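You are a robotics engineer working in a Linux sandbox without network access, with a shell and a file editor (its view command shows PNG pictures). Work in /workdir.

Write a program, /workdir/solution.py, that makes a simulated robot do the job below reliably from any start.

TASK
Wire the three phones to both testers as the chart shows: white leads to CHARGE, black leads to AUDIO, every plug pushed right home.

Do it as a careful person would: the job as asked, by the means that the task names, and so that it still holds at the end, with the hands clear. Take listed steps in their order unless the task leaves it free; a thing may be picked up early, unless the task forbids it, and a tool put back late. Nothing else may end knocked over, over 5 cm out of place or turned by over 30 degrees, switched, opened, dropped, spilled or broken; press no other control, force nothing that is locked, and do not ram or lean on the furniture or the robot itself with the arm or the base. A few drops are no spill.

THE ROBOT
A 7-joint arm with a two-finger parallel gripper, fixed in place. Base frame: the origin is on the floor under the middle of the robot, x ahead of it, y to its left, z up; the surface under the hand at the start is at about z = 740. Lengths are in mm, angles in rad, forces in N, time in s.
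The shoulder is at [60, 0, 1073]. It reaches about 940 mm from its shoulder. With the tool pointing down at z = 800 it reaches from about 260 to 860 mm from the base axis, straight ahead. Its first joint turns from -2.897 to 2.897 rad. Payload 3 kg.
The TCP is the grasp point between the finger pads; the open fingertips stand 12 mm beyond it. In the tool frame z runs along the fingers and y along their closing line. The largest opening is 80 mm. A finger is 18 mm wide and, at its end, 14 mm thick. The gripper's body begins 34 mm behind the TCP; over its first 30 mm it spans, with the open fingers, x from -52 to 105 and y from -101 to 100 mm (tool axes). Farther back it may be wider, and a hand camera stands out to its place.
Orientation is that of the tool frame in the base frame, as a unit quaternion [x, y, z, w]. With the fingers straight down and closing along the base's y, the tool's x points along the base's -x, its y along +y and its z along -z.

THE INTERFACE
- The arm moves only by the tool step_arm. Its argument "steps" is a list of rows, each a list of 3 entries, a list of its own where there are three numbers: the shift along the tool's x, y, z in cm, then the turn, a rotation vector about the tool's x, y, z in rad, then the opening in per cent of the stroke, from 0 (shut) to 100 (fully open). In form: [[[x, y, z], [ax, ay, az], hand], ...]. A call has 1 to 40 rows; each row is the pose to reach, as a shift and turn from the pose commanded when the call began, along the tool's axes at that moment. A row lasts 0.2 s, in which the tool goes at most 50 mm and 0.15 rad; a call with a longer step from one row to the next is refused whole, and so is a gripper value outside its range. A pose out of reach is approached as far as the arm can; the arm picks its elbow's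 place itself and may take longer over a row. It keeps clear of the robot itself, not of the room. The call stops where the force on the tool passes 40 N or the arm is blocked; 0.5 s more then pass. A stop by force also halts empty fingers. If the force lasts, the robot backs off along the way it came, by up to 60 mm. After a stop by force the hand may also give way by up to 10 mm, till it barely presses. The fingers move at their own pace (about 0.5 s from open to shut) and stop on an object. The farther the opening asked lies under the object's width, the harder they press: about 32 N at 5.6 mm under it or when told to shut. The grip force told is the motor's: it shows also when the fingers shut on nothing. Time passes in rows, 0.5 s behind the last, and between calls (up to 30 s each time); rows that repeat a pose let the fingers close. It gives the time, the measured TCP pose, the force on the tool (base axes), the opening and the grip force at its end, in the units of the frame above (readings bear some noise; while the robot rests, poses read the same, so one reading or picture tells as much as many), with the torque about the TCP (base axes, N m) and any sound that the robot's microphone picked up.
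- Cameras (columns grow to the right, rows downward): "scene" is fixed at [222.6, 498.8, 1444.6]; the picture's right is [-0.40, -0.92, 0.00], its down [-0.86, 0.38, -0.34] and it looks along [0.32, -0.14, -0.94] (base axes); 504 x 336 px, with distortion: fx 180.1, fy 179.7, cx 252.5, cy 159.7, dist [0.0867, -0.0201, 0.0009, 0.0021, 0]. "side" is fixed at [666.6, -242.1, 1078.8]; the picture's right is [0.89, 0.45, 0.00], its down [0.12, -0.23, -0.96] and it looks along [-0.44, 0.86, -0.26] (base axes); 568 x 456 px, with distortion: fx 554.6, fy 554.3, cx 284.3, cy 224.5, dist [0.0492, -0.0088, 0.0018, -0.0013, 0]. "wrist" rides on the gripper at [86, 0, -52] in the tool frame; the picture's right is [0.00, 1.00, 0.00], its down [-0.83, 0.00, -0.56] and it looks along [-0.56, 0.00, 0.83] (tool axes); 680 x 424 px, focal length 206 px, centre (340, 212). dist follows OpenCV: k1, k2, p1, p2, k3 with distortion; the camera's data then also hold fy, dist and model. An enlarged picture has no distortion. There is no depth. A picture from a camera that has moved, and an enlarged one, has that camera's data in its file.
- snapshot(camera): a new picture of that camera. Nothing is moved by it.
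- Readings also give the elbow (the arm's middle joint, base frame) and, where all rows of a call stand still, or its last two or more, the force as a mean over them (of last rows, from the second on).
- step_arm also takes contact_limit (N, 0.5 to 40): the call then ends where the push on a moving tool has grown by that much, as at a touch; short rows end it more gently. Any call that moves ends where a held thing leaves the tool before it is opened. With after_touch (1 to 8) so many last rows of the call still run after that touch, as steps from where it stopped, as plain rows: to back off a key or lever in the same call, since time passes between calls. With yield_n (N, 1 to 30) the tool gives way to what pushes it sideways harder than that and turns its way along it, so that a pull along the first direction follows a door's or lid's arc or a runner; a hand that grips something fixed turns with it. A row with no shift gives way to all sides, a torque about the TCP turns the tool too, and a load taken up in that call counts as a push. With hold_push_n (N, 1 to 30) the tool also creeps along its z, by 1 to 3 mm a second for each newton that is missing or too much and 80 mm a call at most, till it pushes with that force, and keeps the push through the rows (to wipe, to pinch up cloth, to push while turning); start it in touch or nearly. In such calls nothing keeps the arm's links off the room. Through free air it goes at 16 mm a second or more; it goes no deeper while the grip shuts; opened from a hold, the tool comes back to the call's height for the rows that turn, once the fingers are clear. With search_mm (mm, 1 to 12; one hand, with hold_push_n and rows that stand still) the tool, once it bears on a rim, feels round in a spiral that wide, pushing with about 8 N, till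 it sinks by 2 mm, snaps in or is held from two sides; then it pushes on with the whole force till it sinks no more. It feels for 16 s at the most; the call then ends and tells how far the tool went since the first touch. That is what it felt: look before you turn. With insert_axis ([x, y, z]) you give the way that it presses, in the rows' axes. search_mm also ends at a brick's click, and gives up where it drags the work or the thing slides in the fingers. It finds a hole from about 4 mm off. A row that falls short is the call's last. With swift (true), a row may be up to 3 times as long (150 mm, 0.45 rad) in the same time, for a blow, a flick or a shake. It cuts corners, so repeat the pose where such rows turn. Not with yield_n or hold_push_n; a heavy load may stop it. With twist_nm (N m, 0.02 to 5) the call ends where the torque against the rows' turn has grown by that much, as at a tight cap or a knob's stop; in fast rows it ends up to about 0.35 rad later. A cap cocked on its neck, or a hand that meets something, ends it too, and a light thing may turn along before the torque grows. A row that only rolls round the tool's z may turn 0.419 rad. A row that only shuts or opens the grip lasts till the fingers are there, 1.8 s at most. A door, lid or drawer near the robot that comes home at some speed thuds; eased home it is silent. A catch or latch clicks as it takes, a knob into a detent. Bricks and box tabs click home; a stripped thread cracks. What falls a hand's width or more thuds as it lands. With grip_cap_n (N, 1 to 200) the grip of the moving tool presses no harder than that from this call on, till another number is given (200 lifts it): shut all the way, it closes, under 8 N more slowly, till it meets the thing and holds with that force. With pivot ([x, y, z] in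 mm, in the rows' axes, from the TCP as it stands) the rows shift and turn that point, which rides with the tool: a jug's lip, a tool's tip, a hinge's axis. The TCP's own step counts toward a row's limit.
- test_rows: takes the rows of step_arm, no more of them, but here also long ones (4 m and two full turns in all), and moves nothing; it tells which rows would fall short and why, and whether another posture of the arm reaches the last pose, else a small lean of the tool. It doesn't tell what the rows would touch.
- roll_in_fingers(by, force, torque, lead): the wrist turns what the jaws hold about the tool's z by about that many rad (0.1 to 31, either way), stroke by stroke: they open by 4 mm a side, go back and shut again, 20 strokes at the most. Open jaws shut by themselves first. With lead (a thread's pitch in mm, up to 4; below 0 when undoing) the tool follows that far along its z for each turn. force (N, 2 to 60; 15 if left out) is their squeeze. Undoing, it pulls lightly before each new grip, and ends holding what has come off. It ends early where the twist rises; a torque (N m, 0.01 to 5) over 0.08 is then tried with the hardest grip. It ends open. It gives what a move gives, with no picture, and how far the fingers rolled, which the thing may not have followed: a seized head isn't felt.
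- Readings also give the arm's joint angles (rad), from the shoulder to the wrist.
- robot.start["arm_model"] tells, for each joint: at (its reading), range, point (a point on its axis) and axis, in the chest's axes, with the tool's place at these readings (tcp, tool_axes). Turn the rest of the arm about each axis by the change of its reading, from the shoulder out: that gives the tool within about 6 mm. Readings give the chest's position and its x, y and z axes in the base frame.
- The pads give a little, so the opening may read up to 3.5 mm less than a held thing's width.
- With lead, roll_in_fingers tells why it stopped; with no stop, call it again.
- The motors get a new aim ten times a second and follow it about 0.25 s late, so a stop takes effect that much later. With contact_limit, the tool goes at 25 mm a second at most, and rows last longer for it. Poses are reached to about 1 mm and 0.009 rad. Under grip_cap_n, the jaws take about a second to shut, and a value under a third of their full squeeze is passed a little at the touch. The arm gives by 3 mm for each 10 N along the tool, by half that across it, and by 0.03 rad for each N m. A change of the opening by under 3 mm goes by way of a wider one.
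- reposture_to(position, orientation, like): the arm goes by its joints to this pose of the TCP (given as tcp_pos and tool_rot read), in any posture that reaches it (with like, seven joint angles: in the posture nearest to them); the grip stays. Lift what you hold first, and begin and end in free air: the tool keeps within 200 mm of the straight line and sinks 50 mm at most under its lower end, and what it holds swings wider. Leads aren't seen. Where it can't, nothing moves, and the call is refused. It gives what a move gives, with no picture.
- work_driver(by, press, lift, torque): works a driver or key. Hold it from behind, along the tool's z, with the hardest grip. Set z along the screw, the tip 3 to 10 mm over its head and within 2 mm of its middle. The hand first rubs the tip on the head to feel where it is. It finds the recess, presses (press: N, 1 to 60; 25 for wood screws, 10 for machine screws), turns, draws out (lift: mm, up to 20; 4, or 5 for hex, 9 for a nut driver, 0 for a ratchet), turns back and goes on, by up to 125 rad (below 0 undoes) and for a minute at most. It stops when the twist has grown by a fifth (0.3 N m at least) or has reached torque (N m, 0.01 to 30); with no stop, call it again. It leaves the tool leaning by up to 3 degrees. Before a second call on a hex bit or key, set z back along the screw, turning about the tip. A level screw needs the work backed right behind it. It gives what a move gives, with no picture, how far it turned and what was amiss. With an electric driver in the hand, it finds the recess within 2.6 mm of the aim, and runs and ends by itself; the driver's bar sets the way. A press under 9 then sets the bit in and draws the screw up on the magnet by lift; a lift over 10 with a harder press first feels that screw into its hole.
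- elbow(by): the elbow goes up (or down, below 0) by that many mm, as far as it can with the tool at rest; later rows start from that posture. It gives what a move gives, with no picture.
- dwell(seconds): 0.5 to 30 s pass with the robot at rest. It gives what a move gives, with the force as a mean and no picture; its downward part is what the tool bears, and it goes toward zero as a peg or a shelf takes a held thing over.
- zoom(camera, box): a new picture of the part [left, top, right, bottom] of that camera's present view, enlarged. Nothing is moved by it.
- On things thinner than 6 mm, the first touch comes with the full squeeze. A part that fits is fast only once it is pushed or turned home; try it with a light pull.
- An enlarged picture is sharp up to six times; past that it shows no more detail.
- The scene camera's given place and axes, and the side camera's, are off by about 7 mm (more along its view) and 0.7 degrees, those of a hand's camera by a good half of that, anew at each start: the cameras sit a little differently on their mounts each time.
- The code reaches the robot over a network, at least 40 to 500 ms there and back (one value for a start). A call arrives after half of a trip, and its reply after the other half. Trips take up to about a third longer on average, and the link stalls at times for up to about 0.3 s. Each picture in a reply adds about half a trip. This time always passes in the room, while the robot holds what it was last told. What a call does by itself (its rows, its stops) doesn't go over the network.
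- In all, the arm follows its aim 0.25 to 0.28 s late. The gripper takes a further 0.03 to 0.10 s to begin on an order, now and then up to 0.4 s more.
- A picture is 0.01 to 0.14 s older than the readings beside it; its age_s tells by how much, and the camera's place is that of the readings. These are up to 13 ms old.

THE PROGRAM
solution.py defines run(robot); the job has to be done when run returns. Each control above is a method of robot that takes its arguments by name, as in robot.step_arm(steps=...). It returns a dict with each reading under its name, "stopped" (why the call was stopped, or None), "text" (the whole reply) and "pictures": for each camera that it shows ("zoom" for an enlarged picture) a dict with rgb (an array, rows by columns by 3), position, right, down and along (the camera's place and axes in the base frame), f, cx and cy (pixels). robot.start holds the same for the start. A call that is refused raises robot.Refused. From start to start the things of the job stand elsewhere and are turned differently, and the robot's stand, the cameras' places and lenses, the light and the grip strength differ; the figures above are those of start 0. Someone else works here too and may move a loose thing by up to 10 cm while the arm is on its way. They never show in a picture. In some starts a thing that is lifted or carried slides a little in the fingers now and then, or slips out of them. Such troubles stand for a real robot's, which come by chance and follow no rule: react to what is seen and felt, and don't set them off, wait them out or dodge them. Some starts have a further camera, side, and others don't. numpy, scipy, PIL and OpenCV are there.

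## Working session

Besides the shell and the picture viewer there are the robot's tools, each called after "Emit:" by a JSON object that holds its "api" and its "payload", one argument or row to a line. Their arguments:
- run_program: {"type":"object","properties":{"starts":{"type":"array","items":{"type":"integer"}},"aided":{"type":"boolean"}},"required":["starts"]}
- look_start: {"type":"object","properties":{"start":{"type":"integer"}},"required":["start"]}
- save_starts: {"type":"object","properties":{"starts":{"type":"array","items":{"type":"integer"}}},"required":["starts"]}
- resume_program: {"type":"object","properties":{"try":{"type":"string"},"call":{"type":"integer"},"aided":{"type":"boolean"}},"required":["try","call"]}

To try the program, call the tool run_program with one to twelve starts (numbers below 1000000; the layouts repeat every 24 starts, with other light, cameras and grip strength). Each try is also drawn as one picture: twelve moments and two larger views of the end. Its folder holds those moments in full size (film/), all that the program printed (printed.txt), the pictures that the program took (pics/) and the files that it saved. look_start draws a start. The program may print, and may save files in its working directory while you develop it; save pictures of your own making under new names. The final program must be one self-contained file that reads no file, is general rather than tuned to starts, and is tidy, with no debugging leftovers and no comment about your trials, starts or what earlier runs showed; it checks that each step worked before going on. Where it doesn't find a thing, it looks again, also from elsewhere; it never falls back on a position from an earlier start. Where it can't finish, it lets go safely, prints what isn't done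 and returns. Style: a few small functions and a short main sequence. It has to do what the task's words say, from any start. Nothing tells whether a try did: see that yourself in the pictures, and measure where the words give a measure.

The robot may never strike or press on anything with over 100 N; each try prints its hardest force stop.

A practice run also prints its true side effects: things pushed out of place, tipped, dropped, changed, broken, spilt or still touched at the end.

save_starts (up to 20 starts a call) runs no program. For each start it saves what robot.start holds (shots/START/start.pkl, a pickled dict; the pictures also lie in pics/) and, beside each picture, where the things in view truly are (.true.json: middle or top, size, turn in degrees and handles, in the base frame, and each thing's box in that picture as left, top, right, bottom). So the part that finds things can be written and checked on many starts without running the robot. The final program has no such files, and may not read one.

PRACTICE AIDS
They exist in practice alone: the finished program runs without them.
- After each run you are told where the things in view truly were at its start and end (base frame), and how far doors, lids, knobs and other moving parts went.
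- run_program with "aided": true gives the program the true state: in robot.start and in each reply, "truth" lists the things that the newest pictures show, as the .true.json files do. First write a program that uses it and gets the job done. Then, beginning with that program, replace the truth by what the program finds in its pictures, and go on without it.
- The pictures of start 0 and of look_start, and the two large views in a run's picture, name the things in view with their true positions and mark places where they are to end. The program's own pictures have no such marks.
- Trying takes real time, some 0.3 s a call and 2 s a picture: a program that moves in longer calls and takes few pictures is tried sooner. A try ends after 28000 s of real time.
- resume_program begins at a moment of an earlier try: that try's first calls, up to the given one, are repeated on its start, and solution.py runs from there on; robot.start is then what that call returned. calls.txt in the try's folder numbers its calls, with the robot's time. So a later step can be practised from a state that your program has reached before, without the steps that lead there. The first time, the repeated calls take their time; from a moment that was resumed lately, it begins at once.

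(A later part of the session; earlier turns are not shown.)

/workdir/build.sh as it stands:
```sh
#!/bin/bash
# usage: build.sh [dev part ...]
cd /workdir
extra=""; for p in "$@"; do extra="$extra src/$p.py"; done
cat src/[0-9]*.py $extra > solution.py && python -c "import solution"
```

```bash
cd /workdir; cat src/40_plan.py src/60_main.py
```

```text
# ---------------------------------------------------------------- which plug goes where

def camera_pose(eye, lean):
    rot = tool_axes(0, lean)
    return np.array(eye, float) - rot @ CAMERA_PLACE, rot


def look_down(hand, point, height, zoom, sides=(0,), upright=0.0):
    """Pictures of a point from as nearly above it as the arm can get, `sides` to its left."""
    for slope in (0, 0.15, 0.3, 0.45, 0.7, 1.1):
        lean = min(np.arctan(slope) - upright, 0.3)
        poses = [camera_pose(point + [-slope * height, side, height], lean) for side in sides]
        if all(hand.can(*pose) for pose in poses):
            break
    views = []
    for pose in poses:
        hand.travel(*pose, opening=0)
        views.append(hand.look(point, zoom))
    return views


def loose_plugs(top, seated, doubts):
    """The likeliest plugs for the empty sockets, the colours that fall short, and the plugs too many."""
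    found = [next((checked for seen, checked in doubts if seen.kind == plug.kind and seen.moved(plug) < 8), plug)
             for colour in ("white", "black") for plug in find_plugs(top, colour)]
    plugs, short, spare = [], set(), []
    for kind, build in BUILDS.items():
        due = sum(s[0] == kind and s not in seated for s in SOCKETS)
        likely = sorted((p for p in found if p.kind == kind and p.score > 0.27), key=lambda p: -p.score)
        plugs += likely[:due + min(due, 2)]
        short |= {build.colour} if sum(p.score > 0.58 for p in likely) < due else set()
        spare += [p for p in likely[due:] if p.score > 0.55]
    return plugs, short, spare


def survey(hand, seated, doubts, y):
    """A map of the bench seen from above `y`, and beside the testers too if plugs are missing."""
    top = TopView((-400, -372), (150, 430), 1.0)
    hand.travel(*camera_pose((-200, y, 305), -0.27), opening=0)
    for box in ((60, 140, 350, 321), (330, 140, 620, 321), (215, 0, 465, 156), (0, 0, 250, 156), (430, 0, 680, 156)):
        top.add(hand.look(box=box))
    plugs, short, spare = loose_plugs(top, seated, doubts)
    for side in (1, -1) if "white" in short else (-1, 1):
        if short:
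            hand.travel(*camera_pose((-200, side * 270, 280), 0.2), opening=0)
            top.add(hand.look(np.array([30, side * 340, 0]), 5), afresh=True)
            plugs, short, spare = loose_plugs(top, seated, doubts)
    return top, plugs, spare


def pairings(ends, most):
    """All ways to make up to so many pairs of the ends."""
    if len(ends) < 2 or most == 0:
        yield []
        return
    yield from pairings(ends[1:], most)
    for k in range(1, len(ends)):
        yield from ([(ends[0], ends[k])] + rest for rest in pairings(ends[1:k] + ends[k + 1:], most - 1))


def kind_of(end):
    return end.kind if isinstance(end, Plug) else end[0]


def memory_cost(pair, known):
    """How far the two ends are from having been one lead at the last look."""
    def change(now, before):
        if isinstance(now, Plug) and isinstance(before, Plug) and now.kind == before.kind:
            return min(now.moved(before) / 4, 16)
        return 0 if now == before else 20
    return min((change(pair[0], a) + change(pair[1], b) for lead in known for a, b in (lead, lead[::-1])), default=20)


def fold_cost(a, b):
    """How unlike two plugs lie to those of a folded lead: side by side, the same way round."""
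    if not isinstance(b, Plug):
        return 10
    apart, ahead = b.front - a.front, unit(towards(a.heading) + towards(b.heading))
    return min((abs(np.linalg.norm(apart) - 42) + abs(apart @ ahead)) / 5 + 10 * abs(wrap(a.heading - b.heading)), 16)


def pair_up(top, plugs, links, seated, known):
    """The leads, each a loose plug and its other end: a loose plug, or the socket that it is in."""
    def on_map(end):
        if isinstance(end, Plug):
            return end.root, end.heading
        root = mouth(end) - (BUILDS[end[0]].length + BOOT) * X
        return top.flat(root, top.eye(root[:2])), 0.0

    leads = []
    for kinds in ({"wide", "slim"}, {"jack"}):
        due = [link for link in links if kind_of(link[0]) in kinds and not seated.issuperset(link)]
        ends = [plug for plug in plugs if plug.kind in kinds] + [s for link in due for s in link if s in seated]
        costs = {}
        for k, a in enumerate(ends):
            mates = [b for b in ends[k + 1:] if {kind_of(a), kind_of(b)} == kinds]
            if mates and isinstance(a, Plug):
                for b, cost in zip(mates, join_costs(top, a, [on_map(b) for b in mates])):
                    doubt = sum(25 * max(0.75 - end.score, 0) for end in (a, b) if isinstance(end, Plug))
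                    costs[a, b] = min(0.6 * cost, 22) + min(memory_cost((a, b), known), 20) + fold_cost(a, b) + doubt - 52
        leads += min(pairings(ends, len(due)), key=lambda pairs: sum(costs.get(pair, np.inf) for pair in pairs))
    return leads


def covers(way, plug, clear=40):
    """How much a cable along these points would hinder a grip on the plug."""
    return ramp(np.linalg.norm(way - plug.grip, axis=1).min(), clear, 0.45 * clear)


def plugged_way(first, second):
    """Roughly where a lead will lie between two sockets."""
    t = np.linspace(0, 1, 50)[:, None]
    depth = 4 / 3 * np.sqrt(max(CABLE_LENGTH ** 2 - 1.3 * (first[1] - second[1]) ** 2, 0)) / 2
    loop = np.c_[-32 - 3 * depth * t * (1 - t), first[1] + (second[1] - first[1]) * t * t * (3 - 2 * t)]
    return np.r_[[(-12, first[1])], loop, [(-12, second[1])]]


def first_move(top, lead, link, misses):
    """(cost, plug, socket): the better way to begin a link with a lead that lies loose."""
    moves = []
    for (a, b), (first, second) in itertools.product((lead, lead[::-1]), (link, link[::-1])):
        if a.kind == first[0]:
            sweep = np.linspace((-70, first[1]), (a.behind(230) + b.behind(230)) / 2, 30)
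            cost = (covers(sweep, b) + (abs(a.front[1] - first[1]) + abs(b.front[1] - second[1])) / 400
                    + 0.5 * ramp(clutter(top, a.grip, a.heading, BUILDS[a.kind].width + 4), 10, 40) + ramp(a.score, 0.6, 0.3)
                    + sum(0.3 for miss in misses if np.linalg.norm(miss.pos[:2] - a.grip) < 20))
            moves.append((cost, a, first))
    return min(moves, key=lambda move: move[0], default=(np.inf, None, None))


def odd_move(plugs, links, seated):
    """For want of a whole lead: the likeliest plug and a socket for its colour, of a begun link if there is one."""
    sockets = [s for link in sorted(links, key=seated.isdisjoint) for s in link if s not in seated]
    moves = [(p, s) for p in plugs for s in sockets if BUILDS[p.kind].colour == BUILDS[s[0]].colour]
    if not moves:
        raise Trouble("no plug was found for the empty sockets")
    return max(moves, key=lambda move: move[0].score + 0.1 * (move[0].kind == move[1][0]))


def next_move(top, leads, links, seated, misses):
    """The plug to take next and its socket: a begun link first, else so that cables cover few loose plugs."""
    for plug, end in leads:
        if not isinstance(end, Plug):
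            return plug, next(s for link in links if end in link for s in link if s != end)
    links = [link for link in links if not seated.intersection(link)]
    moves = {(lead, link): first_move(top, lead, link, misses) for lead in leads for link in links}
    moves = {key: move for key, move in moves.items() if move[1]}
    hinder = {(link, lead): sum(covers(plugged_way(*link), plug) for plug in lead) for lead in leads for link in links}
    lying = {lead: np.vstack([np.r_[np.linspace(p.behind(-12), p.root, 9), cable_of(top, p, 150)[0]] for p in lead])
             for lead in leads}
    beside = {(other, lead): sum(covers(lying[other], plug, 26) for plug in lead) for lead in leads for other in leads}

    @functools.cache
    def best(leads, links):
        options = [(move[0] + sum(hinder[link, other] + beside[other, lead] for other in leads - {lead})
                    + best(leads - {lead}, links - {link})[0], move[1:])
                   for (lead, link), move in moves.items() if lead in leads and link in links]
        return min(options, key=lambda option: option[0], default=(0, None))

    return best(frozenset(leads), frozenset(links))[1]


# ---------------------------------------------------------------- the job

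class Job:
    """What is known so far: the filled sockets, which ends belong together, and what did not work."""

    def __init__(self, hand, links):
        self.hand, self.links = hand, links
        self.seated, self.tried = set(), set()
        self.leads, self.doubts, self.misses = [], [], []
        self.idle = self.stalled = 0  # steps since a plug was last taken, and since one last went in

    def check_sockets(self):
        """Look at every socket that has had a plug; True if all twelve are filled."""
        self.hand.heard.discard("pop")
        self.seated = {socket for socket in SOCKETS if socket in self.tried and is_home(self.hand, socket)}
        return len(self.seated) == len(SOCKETS)

    def look_over(self):
        """A map of the bench, the loose plugs on it, and any that seem too many."""
        self.idle, self.stalled = self.idle + 1, self.stalled + 1
        if self.idle % 4 == 0:
            self.doubts = []
        top, plugs, spare = survey(self.hand, self.seated, self.doubts, (90, 0, -90)[self.idle % 3])
        if any(plug.score > 0.7 for plug in spare) or self.idle % 4 == 3 or "pop" in self.hand.heard:
            self.check_sockets()
            plugs, _, spare = loose_plugs(top, self.seated, self.doubts)
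        return top, plugs, spare

    def take(self, top, seen, plugs, socket):
        """Look closely at a plug and take hold of it."""
        plug, near = look_closer(self.hand, top, seen, plugs)
        real = plug.score > 0.54 - 0.025 * self.idle
        if not real or plug.kind != seen.kind and plug.score > 0.88:
            self.doubts.append((seen, replace(plug, score=plug.score * real)))
            raise Trouble("the plug is not where it was")
        hold = best_hold(self.hand, near, plug, socket, self.seated, self.misses)
        if hold is None:
            self.doubts.append((seen, replace(seen, score=0.3)))
            raise Trouble("the plug cannot be reached")
        self.idle = 0
        self.misses.append(hold)
        return pinch(self.hand, hold)

    def seat(self, top, hold, socket):
        """Put the held plug into its socket, and let go once it has snapped home."""
        self.tried.add(socket)
        self.seated.discard(socket)
        plug_in(self.hand, top, hold, socket, self.seated)
        self.seated.add(socket)
        let_go(self.hand)

    def step(self):
        """Put one plug in, or bring one to where it can be gripped."""
        top, plugs, spare = self.look_over()
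        begun = [a for link in self.links for a, b in (link, link[::-1]) if a in self.seated and b not in self.seated]
        if begun and self.stalled % 8 == 0:
            socket = begun[self.stalled // 8 % len(begun)]
            return self.seat(top, draw_out(self.hand, top, socket), socket)
        leads = pair_up(top, plugs, self.links, self.seated, self.leads)
        self.leads += leads
        seen, socket = (next_move(top, leads, self.links, self.seated, self.misses)
                        or odd_move(plugs + spare, self.links, self.seated))
        hold = self.take(top, seen, plugs, socket)
        if hold.square:
            self.seat(top, hold, socket)
            self.leads = [tuple(socket if end is seen else end for end in lead) for lead in self.leads]
            self.misses.pop()
            self.stalled = 0
        else:
            set_aside(self.hand, top, hold, self.seated)
            let_go(self.hand)

    def wire(self):
        for _ in range(MAX_STEPS):
            try:
                if len(self.seated) == len(SOCKETS) and self.check_sockets():
                    return
                self.step()
            except (Trouble, self.hand.robot.Refused) as trouble:
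                print("Trying again:", trouble)
                let_go(self.hand, 220)
        raise Trouble(f"these sockets are still empty: {[s for s in SOCKETS if s not in self.seated]}")


def run(robot):
    hand = Hand(robot)
    try:
        find_rig(hand)
        Job(hand, read_chart(hand, calibrate(hand))).wire()
        print("All twelve plugs are home.")
    except (Trouble, robot.Refused) as trouble:
        print("Not done:", trouble)
    hand.rise(200)
```

```bash
cd /workdir; cat src/50_work.py; cat src/dev_common.py src/dev_log.py
```

```text
# ---------------------------------------------------------------- handling

# A way to take hold: the hand's pose, the width between the fingers, the way in from the side, the
# range of the opening once they are shut, the lead's heading between them, how the plug lies then,
# how far its nose dips, and whether it can go in so.
Hold = namedtuple("Hold", "pos rot width entry gaps along plug dip square")
Fit = namedtuple("Fit", "gap skew")


def hold_as_it_is(hand, kind, front):
    """The hold on a plug that is in the fingers and points at the rig."""
    return Hold(*hand.aim, 0, np.zeros(3), None, 0.0, Plug(kind, front[:2], 0.0, front[2]), 0.0, True)


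def grip_pose(point, heading, lean=0.0, level=0.0):
    """The pose that has the fingers' ends at a level, on either side of a point."""
    rot = tool_axes(heading, lean)
    return lifted(point, level + 3.5 + 7 * abs(lean)) - (FINGERTIP - 3.5) * rot[:, 2], rot


def socket_lean(hand, socket):
    """The least lean with which the hand reaches a socket."""
    return next((lean for lean in (0, 0.1, 0.2) if hand.reaches(*grip_pose((-GRIP_BACK, socket[1]), 0, lean, 32))), 0.3)


def exact_plug(views, seen, eye):
    """The exact pose and kind of a plug that was seen from `eye`."""
    tops = [TopView(seen.front - 100, seen.front + 100, 0.5).add(view) for view in views]
    between, fits = (views[0].eye + views[1].eye) / 2, []
    for kind in (k for k, build in BUILDS.items() if build.colour == BUILDS[seen.kind].colour):
        fit = fit_plug(tops, replace(seen, kind=kind), 1.6, span(6, 1.5), span(0.18, 0.06), range(0, 36, 5), eye=eye)
        fits.append(fit_plug(tops, fit, 0.9, span(1.5, 0.5), span(0.06, 0.03), span(3, 1.5), between))
    best = max(fits, key=lambda fit: fit.score)
    fine = fit_plug(tops, best, 0.4, span(0.6, 0.3), span(0.03, 0.015), span(1.4, 0.7), between)
    clearest = max(fit_plug([top], best, 0.9, [0], [0]).score for top in tops)
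    return replace(fine, score=(best.score + clearest) / 2)


def look_closer(hand, top, seen, plugs):
    """The plug as a close look shows it, and a map round it, with the others' metal tips drawn in."""
    views = look_down(hand, lifted(seen.behind(45), seen.z), 200, 2.2, (50, -50), 0.27)
    plug = exact_plug(views, seen, top.eye(seen.front))
    near = stereo(views, plug.behind(45), plug.z)
    for other in plugs:
        if other is not seen and other.score > 0.5:
            near.draw("taken", [other.front, other.behind(2 - BUILDS[other.kind].tip)], 4, 1)
    return plug, near


def grip_spots(near, plug):
    """[(cost, point, heading, thickness)] on a plug and its cable; all else goes on the map as "other"."""
    build = BUILDS[plug.kind]
    cable, headings = cable_of(near, plug, 120)
    count = (np.minimum.accumulate(ndimage.maximum_filter1d(near.at(build.colour, cable), 3)) > 0.3).sum()
    near.maps["other"] = near.maps["taken"].copy()
    near.draw("other", [plug.behind(-4), plug.behind(build.length)], build.width + 4, 0)
    near.draw("other", [plug.behind(-build.tip), plug.root, *cable[:min(count, 8)]], 8, 0)
    left = towards(headings + np.pi / 2)
    mingled = np.cumsum(np.max([near.at(build.colour, cable + side * left) for side in (-4, 4)], axis=0) > 0.5)
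    return [(0, plug.grip, plug.heading, build.width), (20, plug.behind(4), plug.heading, build.width),
            *((18 + k / 2 + 6 * max(mingled[k] - 2, 0), cable[k], headings[k], CABLE_WIDTH) for k in range(1, count - 1, 2))]


def ways_in(near, point, heading):
    """[(cost, offset)] of places near a hold where the shut fingers come down, and the plug up, clear of cables."""
    offsets = grid(span(52, 4), span(52, 4), [0])
    fingers = patch(point + offsets[:, :2], heading, span(12, 2), span(FINGER_THICKNESS + 4, 2))
    nose = patch(point + offsets[:, :2], heading, np.arange(14, 29, 2), span(8, 2))
    costs = (near.at("air", fingers).sum(1) + 0.4 * near.at("air", nose).sum(1)).clip(0, 30)
    costs += 0.2 * near.at("other", fingers).sum(1).clip(0, 25) + 0.4 * np.linalg.norm(offsets, axis=1)
    return [(costs[k], offsets[k]) for k in costs.argsort()]


def holds(hand, near, plug, socket, seated):
    """(cost, hold) for each way to take hold that the hand has room for. Shutting turns a thing square."""
    for cost, point, along, thickness in grip_spots(near, plug):
        thin, square = thickness == CABLE_WIDTH, cost == 0 and plug.z < 12 and plug.kind == socket[0]
        level = max(plug.rise - 1, 0 if thin else 1)
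        for skew, square in itertools.product(span(1.05 if thin else 0.6, 0.15), {square, False}):
            heading = along + skew if square else wrap(2 * (along + skew)) / 2
            width = thickness / np.cos(skew) + 18 * np.tan(abs(skew))
            least = socket_lean(hand, socket) if square else 0
            poses = (grip_pose(point, heading, lean, level) for lean in (0, 0.1, 0.2, 0.3) if lean >= least)
            pose = next((pose for pose in poses if hand.can(*pose, seated)), None)
            if pose and point[0] > BENCH_FRONT:
                front = point + turn(Z, skew)[:2, :2] @ (plug.front - point)
                held = Plug(plug.kind, front, wrap(plug.heading + skew), BUILDS[plug.kind].height / 2 + plug.rise)
                gaps = (0.8, 4.6) if thin else (4.6, (thickness if square else width) + 1.5)
                crowd = clutter(near, point, heading, width, "taken" if thin else "other")
                yield (cost + 14 * (cost == 0 and not square) + 12 * abs(skew) + min(0.7 * crowd, 40 + 0.1 * crowd),
                       Hold(*pose, width, None, gaps, along + skew, held, 0.055 * plug.rise, square))


def best_hold(hand, near, plug, socket, seated, misses):
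    """The best way to take hold, if any: of the plug so that it can go in, else of it or its cable, to move it."""
    least, best = np.inf, None
    for cost, hold in sorted(holds(hand, near, plug, socket, seated), key=lambda option: option[0]):
        cost += 12 * sum(np.linalg.norm(hold.pos - miss.pos) < 18 and np.allclose(hold.rot, miss.rot, atol=0.7)
                         and miss.square == hold.square for miss in misses)
        if cost < least:
            effort, entry = next((way for way in ways_in(near, hold.pos[:2], bearing_of(-hold.rot[:, 0]))
                                  if hand.can(hold.pos + way[1] + HOVER * Z, hold.rot, seated)), (np.inf, None))
            if cost + effort < least:
                least, best = cost + effort, hold._replace(entry=entry)
    return best


def lower(hand, pos, past=0.0):
    """Come down gently to a point, or a little past it; how far above it the hand ends."""
    heights = [h for h in (8, 5, 3, 1.8, 0.8, 0, -0.6, -1.2) if -past <= h < hand.aim[0][2] - pos[2]]
    hand.go(*(pos + h * Z for h in heights), step=4.5, contact_limit=3)
    return hand.pos[2] - pos[2]


def shut(hand):
    """Shut the fingers slowly, and grip firmly unless something is wedged under them."""
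    clear = hand.go(opening=0, rest=5, grip_cap_n=SOFT_GRIP) and hand.force[2] < 7
    return clear and hand.go(rest=2, grip_cap_n=FULL_GRIP)


def pinch(hand, hold):
    """Take the hold, and give it as it turned out. The fingers come in shut, so no other cable gets between them."""
    over = hold.pos + HOVER * Z
    hand.move((lifted(over + hold.entry, 90), hold.rot), lifted(over + hold.entry, 65), opening=0)
    hand.move(over + hold.entry, over + hold.entry, over, step=8, contact_limit=8)
    for wider in (0, 9, 18):
        hand.move(over, opening=hold.width + 2 * GRIP_PLAY + wider, rest=2)
        hand.settle(1.0)
        if lower(hand, hold.pos, 1.2 * (hold.gaps[0] < 1)) < 3.5:
            break
    else:
        raise Trouble("the fingers came down on something")
    hand.go(hand.aim[0] + 0.3 * Z * hand.force[2].clip(0, 6))
    if not (shut(hand) and hold.gaps[0] < hand.gap < hold.gaps[1]):
        raise Trouble(f"the fingers shut to {hand.gap} mm")
    flat = -2.05 < hand.gap - BUILDS[hold.plug.kind].width < 0.1 and hand.force[2] < 3.5
    return hold._replace(square=hold.square and flat)


def let_go(hand, height=100):
    """Open a little and draw the fingers up and back; if a cable pulls, open wide and move off it."""
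    if hand.opening == 0:
        hand.go(opening=hand.gap + 4.3, rest=2)
    hand.go(hand.aim[0] + 16 * Z - 5 * X, step=8)
    for aside in (0, 15, -15):
        hand.go(opening=70 if aside else 35, grip_cap_n=FULL_GRIP)
        if aside:
            slack = lifted(hand.aim[0], min(hand.aim[0][2], 55))
            hand.go(slack + aside * hand.aim[1][:, 1] - 5 * X, step=10, contact_limit=10)
        if hand.aim[0][2] >= height or hand.go(lifted(hand.aim[0], height), step=10, contact_limit=6):
            return


def carry(hand, hold, pos, rot):
    """Draw the held lead out the way the fingers came in, and take it to a pose, nose up so that it does not kink."""
    hand.go(hand.aim[0] + HOVER * Z, step=5)
    out, start_rot = hand.aim[0] + hold.entry, hand.aim[1]
    high, above = lifted(out, CARRY_HEIGHT), lifted(pos, CARRY_HEIGHT)
    left = lifted(towards(hold.along + np.pi / 2), 0) @ start_rot
    nose_up = turn(left, np.hypot(*start_rot[:2, 2]) - 0.4)
    way = [(p, r @ nose_up if hand.can(p, r @ nose_up) else r)
           for p, r in ((high, start_rot), (high + min(-45 - high[0], 0) * X, start_rot), (above, rot))]
    if not hand.go(out, *way, (pos, rot), step=20, contact_limit=8):
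        if hand.gap > 0.8:
            if hand.aim[0][2] > 55 and np.linalg.norm((hand.aim[0] - out)[:2]) > 8:
                hand.go(way[1], (high, start_rot), step=20, contact_limit=12)
            lower(hand, lifted(hand.aim[0], out[2] - 5))
        raise Trouble("the lead is caught, or has slipped out")


def set_aside(hand, top, hold, seated):
    """Bring the held lead to where its plug can be gripped squarely, and put it down; tip over one on its edge."""
    (pos, rot), plug = hand.aim, hold.plug
    width, pivot = BUILDS[plug.kind].width, plug.behind(190)
    floor, places = FINGERTIP + 5 + 7 * np.hypot(*rot[:2, 2]), []
    trailing = ramp(np.linalg.norm(pos[:2] - plug.grip), 20, 60)
    top.draw("taken", [plug.front, plug.root], width + 3, 0)
    for grip in grid(np.arange(-255, -59, 15), plug.grip[1] + span(150, 15), [0])[:, :2]:
        shift, ahead = np.linalg.norm(grip - plug.grip), bearing_of(grip - pivot)
        spin = turn(Z, np.clip(wrap(ahead - plug.heading), *np.array([-2.2, 2.2]) - bearing_of(-rot[:, 0])))
        end = lifted(grip + (spin @ (pos - lifted(plug.grip, 0)))[:2], floor)
        if shift > 25 and abs(grip[1]) < 320 and end[0] > BENCH_FRONT and hand.can(end, spin @ rot, seated):
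            square = hand.can(*grip_pose(grip + [12, 0], ahead, 0.1), seated)
            swept = top.at("taken", patch(np.linspace(plug.grip, grip, int(shift)), plug.heading, span(12, 1), [0])).sum()
            crowd = (clutter(top, grip, ahead, width + 10) + clutter(top, grip, ahead, width - 20)
                     + clutter(top, end[:2], ahead, 0) / 2 + trailing * swept)
            places.append((shift + abs(np.linalg.norm(grip - pivot) - 176) + 25 * abs(ahead) + 300 * (not square)
                           + min(crowd, 200), end, spin @ rot))
    if not places:
        raise Trouble("there is no room for the plug")
    _, end, end_rot = min(places, key=lambda place: place[0])
    rolls = np.random.permutation([-0.85, 0.85]) if BUILDS[plug.kind].colour == "white" and 4.6 < hand.gap < 9 else []
    tipped = [pose for pose in ((lifted(end, 66), end_rot @ turn(X, roll)) for roll in rolls) if hand.can(*pose, seated)]
    carry(hand, hold, tipped[0][0] if tipped else end + 8 * Z, end_rot)
    if tipped:
        hand.go(tipped[0], rest=2, contact_limit=8)
    else:
        lower(hand, end)


def push(hand, distance, force=16.0):
    """Push toward the rig until something stops the hand firmly, and ease off."""
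    hand.go(hand.aim[0] + distance * X, step=1.5, contact_limit=max(force + min(hand.force[0], 0), 3))
    hand.go(hand.aim[0] + 0.2 * min(hand.force[0] + 3, 0) * X)


def insert(hand, socket, front):
    """Push the held plug in; `front` is its body's front in the tool frame. True if it snapped home."""
    def error():
        return hand.pos + hand.rot @ front - mouth(socket)

    def astray():
        return error()[0] > 6 or abs(hand.gap - gap) > 1.5

    tip, gap = BUILDS[socket[0]].tip, hand.gap
    hand.heard.discard("snap")
    hand.go(hand.aim[0] + (6 - error()[0]) * X, step=2, contact_limit=5)
    if error()[0] > 1.5 - tip:
        push(hand, 9 - min(error()[0], 0))
    for force in (16, 20, 24) if socket[0] == "jack" else (16,):
        if "snap" in hand.heard or astray():
            break
        hand.go(hand.aim[0] - 1 * X)
        hand.go(rest=3, hold_push_n=10, search_mm=force / 4, insert_axis=(X @ hand.aim[1]).tolist())
        hand.aim = hand.pos, hand.aim[1]
        if not astray():
            push(hand, 9 - min(error()[0], 0), force)
    jammed = -0.5 * tip < error()[0] < 0.5 and abs(error()[1]) < 2 and abs(error()[2]) < 6
    if jammed and "snap" not in hand.heard and not astray():
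        hand.go(opening=gap + 3.5, rest=2)
        hand.go(hand.aim[0] - error()[2] * Z, rest=2)
        if shut(hand) and not astray():
            push(hand, 9 - min(error()[0], 0), 20)
    return "snap" in hand.heard


def plug_in(hand, top, hold, socket, seated):
    """Carry the held plug to its socket and push it home, if need be at another slant; else put it down."""
    plug, build, gap = hold.plug, BUILDS[hold.plug.kind], hand.gap
    middle = (lifted(plug.behind(build.length / 2), plug.z) - hand.pos) @ hand.rot * [1, 0, 1]
    most = 0.45 - np.hypot(*hold.rot[:2, 2])
    likely = min(hold.dip, most)
    for attempt, dip in enumerate((likely, likely + 0.2 if likely + 0.15 < most else likely - 0.2)):
        rot = turn(Y, -dip) @ turn(Z, -plug.heading) @ hold.rot
        front = middle + build.length / 2 * X @ rot
        ready = mouth(socket) - (build.tip + 6) * X - rot @ front
        if attempt == 0:
            carry(hand, hold, ready + [-25, 0, 18], rot)
        if hand.go((ready - 8 * X, rot), ready - 8 * X, ready, step=8, contact_limit=6):
            hand.go(rest=2)
            hand.settle()
        if abs(hand.gap - gap) > 2.5:
            raise Trouble("the plug slipped out")
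        if insert(hand, socket, front):
            return
        hand.move(hand.aim[0] + (ready[0] - 8 - hand.aim[0][0]) * X, step=4)
    set_aside(hand, top, hold_as_it_is(hand, plug.kind, hand.aim[0] + rot @ front), seated)
    raise Trouble("the plug did not go in")


def fit_in_view(view, socket):
    """How far the plug in a socket stands out from home and how far it is askew, or None if there is no plug."""
    def strip(skew, shift, xs, ys):
        return top.at(build.colour, patch((0, socket[1] + shift), skew, xs, ys)).reshape(len(ys), -1)

    def contrast(pose):
        return sum(strip(*pose, xs, [0.8 - half, half - 0.8]).sum() - strip(*pose, xs, [-0.8 - half, half + 0.8]).sum()
                   for xs, half in ((np.arange(-build.length, -9), build.width / 2), (-build.length - np.arange(4, 10), 2.3)))

    build = BUILDS[socket[0]]
    top = TopView((-100, socket[1] - 50), (0, socket[1] + 50), 0.25, SOCKET_HEIGHT).add(view)
    skew, shift = max(itertools.product(span(0.3, 0.02), span(1.5, 0.5)), key=lambda pose: contrast(pose) - 2 * abs(pose[0]))
    xs = np.arange(-build.length - 22, -12, 0.25)
    xs = xs[top.at("seen", np.c_[xs, 0 * xs + socket[1]]) == 1]
    widths = 0.25 * strip(skew, shift, xs, span(build.width / 2 + 1, 0.25)).sum(0)
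    slope = (-build.length - view.eye[0]) / (view.eye[2] - SOCKET_HEIGHT)
    rear = 0.5 - build.length - (0 if socket[0] == "jack" else 0.35 * build.height * slope)
    gaps = np.arange(-1.5, build.tip + 1, 0.1)
    models = np.interp(xs + gaps[:, None] - rear, [-BOOT - 0.3, -BOOT + 0.3, -0.4, 0.4], [CABLE_WIDTH, 4.4, 5.4, build.width])
    scales = (np.median(widths / models, axis=1, keepdims=True)).clip(0.85, 1.05)
    gap = gaps[((scales * models - widths) ** 2).clip(0, build.width ** 2 / 4).sum(1).argmin()]
    body, boot = widths[xs > rear - gap], widths[abs(xs - rear + gap + 5) < 3]
    found = gap < build.tip and len(body) and np.median(body) > 0.7 * build.width and np.median(boot) > 2
    return Fit(gap, skew) if found else None


def fit_of(hand, socket):
    """The fit of a socket's plug, or None; one that does not seem nearly home is viewed from the sides too."""
    fits = []
    for side in (0, 40, -40):
        fit = fit_in_view(look_down(hand, mouth(socket) - 30 * X, 200, 4.5, (side,))[0], socket)
        fits += [fit] if fit else []
        if fit and fit.gap < 2.5:
            break
    return min(fits, default=None)


def grip_boot(hand, socket, fit):
    """Grip the plug in a socket by its boot, and set it straight; True if the fingers have it."""
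    lean = socket_lean(hand, socket)
    back = fit.gap + BUILDS[socket[0]].length + 11 + 8 * lean
    pos, rot = grip_pose((-back, socket[1]), 0, lean, SOCKET_HEIGHT - 4.5)
    aside = -back * fit.skew * Y
    hand.move((pos + aside + 60 * Z, rot), pos + aside + 12 * Z, opening=14, rest=2)
    hand.settle()
    if lower(hand, pos + aside) > 3 or not shut(hand) or hand.gap < 0.8:
        return False
    hand.go(hand.aim[0] - 1.2 * aside, hand.aim[0] - aside, step=2, contact_limit=12)
    return True


def push_again(hand, socket, fit):
    """Push home a plug that stands out of its socket; gives its fit then, or None if no plug is in it."""
    there = grip_boot(hand, socket, fit)
    if there:
        push(hand, fit.gap + 9, 20)
    let_go(hand)
    return fit_of(hand, socket) if there or fit.gap < 2.5 else None


def draw_out(hand, top, socket):
    """Unplug a lead and lift it, which draws its other end out into the open; gives the hold on it."""
    spots = grid([-190], socket[1] + span(195, 15), [0])[:, :2]
    spots = spots[abs(spots[:, 1]) < 280]
    spot = spots[top.at("taken", patch(spots, 0, span(70, 2), span(44, 2))).sum(1).argmin()]
    if not grip_boot(hand, socket, Fit(0, 0)):
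        raise Trouble("the plug in the socket could not be gripped")
    out, rot = hand.aim[0] - 35 * X, hand.aim[1]
    hand.move(out, step=3)
    clear = lifted(out - 20 * X, CARRY_HEIGHT)
    hand.go(clear, lifted(spot, CARRY_HEIGHT), lifted(spot, DRAW_HEIGHT), step=20, contact_limit=8)
    hand.move(clear, out, step=15, rest=2)
    return hold_as_it_is(hand, socket[0], mouth(socket) - 35 * X)


def is_home(hand, socket):
    """Look whether the socket has a plug, and push that home if it stands out or askew."""
    fit = fit_of(hand, socket)
    for gap, skew in ((1.1, 0.09), (1.4, 0.11), (1.4, 0.11)):
        if fit and (fit.gap > gap or abs(fit.skew) > skew):
            fit = push_again(hand, socket, fit)
    return fit is not None and fit.gap < 2.5


# ---- development only
import pickle as _pk, time as _time, functools as _ft
from PIL import Image as _Im
np.set_printoptions(precision=2, suppress=True, linewidth=170)
def _save_view(name, v, **extra):
    _Im.fromarray(v.rgb).save(name + '.png', compress_level=3)
    _pk.dump(dict(picture={k: x for k, x in v.picture.items() if k != 'rgb'}, eye=v.eye, axes=v.axes, **extra), open(name + '.pkl', 'wb'))
def _trace(name, show=lambda r: r):
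    f = globals()[name]
    @_ft.wraps(f)
    def g(*a, **k):
        t = _time.process_time(); r = f(*a, **k)
        print(f'  [{name} {_time.process_time()-t:.1f}s]', show(r)); return r
    globals()[name] = g
_logf=None
def _log(*a):
    global _logf
    if _logf is None: _logf=open('log.txt','w')
    _logf.write(' '.join(map(str,a))+'\n'); _logf.flush()
_ncall=[0]
def _why(s): return '' if not s else 'touch' if 'changed by as much' in s else 'STOP '+s[:160]
class _Spy:
    def __init__(s,robot): s._r=robot; s.start=robot.start; s.Refused=robot.Refused; s.hand=None; s.truth=robot.start.get('truth')
    def __getattr__(s,name):
        f=getattr(s._r,name)
        def g(**k):
            r=f(**k); _ncall[0]+=1
            if r.get('truth'): s.truth=r['truth']
            if name not in('zoom','snapshot','test_rows') and s.hand:
                h=s.hand; old=h.reading; h.reading=r
                o=' '.join(f'{a[:7]}={np.round(b,1)}' for a,b in k.items() if a not in('steps','position','orientation'))
                hd=np.degrees(np.arctan2(h.rot[0,1]*-1,h.rot[1,1]))
                _log(f"{_ncall[0]} t{r['clock']:.0f} {name[:6]} n{len(k.get('steps',[]))} {o or ''} pos {np.round(h.pos,1)} h{hd:.0f} F {np.round(h.force,1)} gap {h.gap} J {np.round(r['joint angles'],1)} {_why(r['stopped'])} {r.get('sound') or ''}")
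                if 'search_mm' in k or 'heard' in r['text'] or 'sound' in r['text']: _log('   TEXT',' | '.join(l for l in r['text'].split('\n') if not l.startswith(('clock','tcp','tool_','force','moment','finger','gripper','joint','elbow','chest'))))
                h.reading=old
            return r
        return g
_Hand_init=Hand.__init__
def _init(self,robot):
    spy=_Spy(robot); spy.hand=self; _Hand_init(self,spy)
Hand.__init__=_init
MAX_STEPS=48
def _fmt(e): return f'{e.kind[0]}({e.front[0]:.0f},{e.front[1]:.0f},{np.degrees(e.heading):.0f}|{e.score*100:.0f})' if isinstance(e,Plug) else f'[{e[0][0]}{e[1]:.0f}]'
def _hook(name, after=None, before=None):
    f=globals()[name]
    def g(*a,**k):
        if before: before(*a,**k)
        t=_time.process_time()
        try: r=f(*a,**k)
        except Trouble as e: _log(f'!! {name}: {e}'); raise
        if after: after(r,_time.process_time()-t,*a,**k)
        return r
    globals()[name]=g
_H=[None]; _tag=['x']; _step=[0]
_look=Hand.look
def _look2(self,*a,**k):
    v=_look(self,*a,**k); _H[0]=self
    _pk.dump(dict(picture={k: x for k, x in v.picture.items() if k != 'rgb'}, eye=v.eye, axes=v.axes, pos=self.pos, rot=self.rot, truth=_truth(self), rgb=cv2.imencode('.jpg',v.rgb,[1,97,cv2.IMWRITE_JPEG_SAMPLING_FACTOR,cv2.IMWRITE_JPEG_SAMPLING_FACTOR_444])[1]), open(f'v{_step[0]:02d}_{_ncall[0]:04d}_{_tag[0]}.pkl','wb'))
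    return v
Hand.look=_look2
def _truth(h):
    out=[]
    for t in h.robot.truth or []:
        if 'plug' in t['name']:
            c=(np.array(t['centre'])-h.origin)@h.axes; out.append((t['name'].split()[0],c,wrap(np.radians(t['yaw']+90)-np.arctan2(h.axes[1,0],h.axes[0,0])),t['tilt']))
    return out
def _near_truth(h,p):
    T=_truth(h)
    if not T: return ''
    n,c,hd,tilt=min(T,key=lambda t:np.linalg.norm(t[1][:2]-p[:2])); f=c[:2]+{'wide':11.5,'slim':11,'black':8}[n]*towards(hd)
    return f' TRUE {n} front {np.round(f,1)} z{c[2]:.1f} h{np.degrees(hd):.0f} tilt{tilt}' if np.linalg.norm(c[:2]-p[:2])<25 else ''
def _settag(t):
    def f(*a,**k): _tag[0]=t
    return f
def _sv(hand,seated,doubts,y):
    _tag[0]='survey'; _step[0]+=1; _log(f'===== step {_step[0]} call {_ncall[0]} seated',' '.join(_fmt(s) for s in SOCKETS if s in seated),'y',y); _pk.dump((hand.origin,hand.axes,hand.mount,hand.shoulder,set(seated)),open(f'f{_step[0]:02d}.pkl','wb'))
_hook('survey',before=_sv,after=lambda r,t,*a,**k:_log(f'** survey {t:.1f}s',' '.join(map(_fmt,r[1])),'extra '+' '.join(map(_fmt,r[2])) if r[2] else ''))
_hook('pair_up',after=lambda r,t,*a:_log(f'** leads {t:.1f}s',' '.join(_fmt(a)+'~'+_fmt(b) for a,b in r)))
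_hook('next_move',after=lambda r,t,*a:r and _log(f'** move',_fmt(r[0]),'->',_fmt(r[1])))
_hook('odd_move',after=lambda r,t,*a:_log(f'** move',_fmt(r[0]),'->',_fmt(r[1]),'ODD'))
_hook('look_closer',before=_settag('hover'),after=lambda r,t,h,top,p,*a:_log(f'** exact {t:.1f}s',_fmt(r[0]),np.round(r[0].front,1),f'z {r[0].z:.1f} p 0',_near_truth(h,r[0].grip)))
_hook('best_hold',after=lambda r,t,h,near,p,*a:_log('!! best_hold: the plug cannot be reached') if r is None else _log(f'** hold {t:.1f}s','SQUARE' if r.square else 'cable' if r.gaps[0]<1 else 'plug',np.round(r.pos),f'h{np.degrees(bearing_of(-r.rot[:,0])):.0f} lean {np.hypot(*r.rot[:2,2]):.1f} skew {wrap(r.plug.heading-p.heading):.2f} w{r.width:.1f} entry',r.entry[:2],'clutter',round(float(clutter(near,r.pos[:2],bearing_of(-r.rot[:,0]),r.width,'other')))))
_hook('set_aside',before=lambda *a:_log('** set_aside',_fmt(a[2].plug)),after=lambda r,t,h,*a:_log(f'** put down {t:.1f}s',np.round(h.pos)))
_hook('plug_in'); _hook('carry'); _hook('draw_out',before=lambda h,top,s:_log('** draw out',_fmt(s)))
_hook('push_again',before=lambda h,s,g:_log('** push again',_fmt(s),np.round(g,2)))
def _pinched(r,t,h,hold):
    _tag[0]='grip'; h.look(h.pos+h.rot@[0,0,9],6); _log('** gripped gap',h.gap,'DOWNGRADED' if hold.square and not r.square else '','above',round(h.pos[2]-hold.pos[2],1),_near_truth(h,h.pos))
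_hook('pinch',after=_pinched)
def _pre(h,s,front):
    _tag[0]='held'; h.look(h.pos+h.rot@[0,0,9],6); _log('** ready:',_fmt(s),'front at',np.round(h.pos+h.rot@front-[0,s[1],35],1),_near_truth(h,h.pos))
_hook('insert',before=_pre,after=lambda r,t,h,s,front:_log('** pushed',r,'snap' in h.heard,np.round(h.pos+h.rot@front-[0,s[1],35],1)))
_hook('fit_of',before=_settag('seat'))
_hook('fit_in_view',after=lambda r,t,v,s:_log('** seat',_fmt(s),r if r is None else f'{r.gap:.2f} sk{np.degrees(r.skew):.0f}',_near_truth(_H[0],mouth(s)-[10,0,0])))
_hook('calibrate',after=lambda r,t,h:_log('** frame',h.origin,h.mount[:3],np.degrees(h.mount[3:]),h.shoulder))
_hook('read_chart',after=lambda r,t,*a:_log('** links',[(a[1],b[1]) for a,b in r]))
_print=print
def print(*a,**k):
    if not str(a[0]).startswith('Try'): _print(f'{_step[0]} steps:',*a,**k)
    _log('PRINT',*a)
```

```bash
cd /workdir/tmp; cat rh.py; ./../build.sh dev_common dev_log; python rh.py 022_start106:8 023_start130:6
```

```text
# replay best_hold on saved hover views: rh.py run:step,step ...
import sys,re; sys.path.insert(0,'/workdir/tmp')
from lib import *
from S import *
from multiprocessing import Pool
def one(a):
    d,st=a; D='/workdir/runs/'+d
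    fs=sorted(glob.glob(f'{D}/v{st:02d}_*hover.pkl')); blk=[b for b in open(D+'/log.txt').read().split('===== step ')[1:] if int(b.split()[0])==st][0]
    o,ax,mount,sh,seated=pickle.load(open(f'{D}/f{st:02d}.pkl','rb'))
    hand=Hand.__new__(Hand); hand.shoulder=sh
    hand.outline=np.vstack([grid(*(np.linspace(a, b, 2 + int((b - a) / 20)) for a, b in zip(*box))) for box in HAND_BOXES])
    K={'w':'wide','s':'slim','j':'jack'}
    e=re.search(r'\*\* exact \S+ (\w)\((\S+),(\S+),(\S+)\|(\d+)\) \[(.*?)\] z (\S+)',blk); m=re.search(r'-> \[(\w)(\S+)\]',blk)
    plug=Plug(K[e[1]],np.array(e[6].split(),float),np.radians(float(e[4])),float(e[7]),int(e[5])/100); views=[loadv(f) for f in fs]
    near=stereo(views,plug.behind(45),plug.z); hold=best_hold(hand,near,plug,(K[m[1]],float(m[2])),seated,[])
    v=views[0]; im=v.rgb.copy()
    def draw(p,rot,w,e,cols):
        tip=p+12*rot[:,2]; w=w/2+3.5
        for o,lo,hi,col in ((0*e,w,w+14,cols[0]),(0*e,-w,-w-14,cols[0]),(e+10*Z,-14,14,cols[1])):
            if col: q=np.array([tip+o+x*rot[:,0]+y*rot[:,1] for x,y in ((-9,lo),(9,lo),(9,hi),(-9,hi))]); cv2.polylines(im,[np.int32(v.project(q))],True,col,1)
    h=re.search(r'(SQUARE|cable|plug) \[(.*?)\] h(\S+) lean (\S+) skew (\S+) w(\S+) entry \[(.*?)\]',blk)
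    if h: draw(np.array(h[2].split(),float),tool_axes(np.radians(float(h[3])),float(h[4])),float(h[6]),np.r_[np.array(h[7].split(),float),0],[(0,0,255),None])
    if hold: draw(hold.pos,hold.rot,hold.width,hold.entry,[(0,255,0),(255,0,0)])
    c=v.project(lifted(plug.behind(40),plug.z)); x,y=np.clip(c-[170,170],0,[340,84]).astype(int); im=im[y:y+340,x:x+340].copy()
    cv2.putText(im,f"{d[9:]}:{st} {'SQ' if hold and hold.square else ''}",(5,20),0,0.6,(255,0,255),2); return im
if __name__=='__main__':
    C=[(a.split(':')[0],int(s)) for a in sys.argv[1:] for s in a.split(':')[1].split(',')]
    with Pool(2) as p: tile(p.map(one,C),4,'/tmp/a.png',1.05)
```

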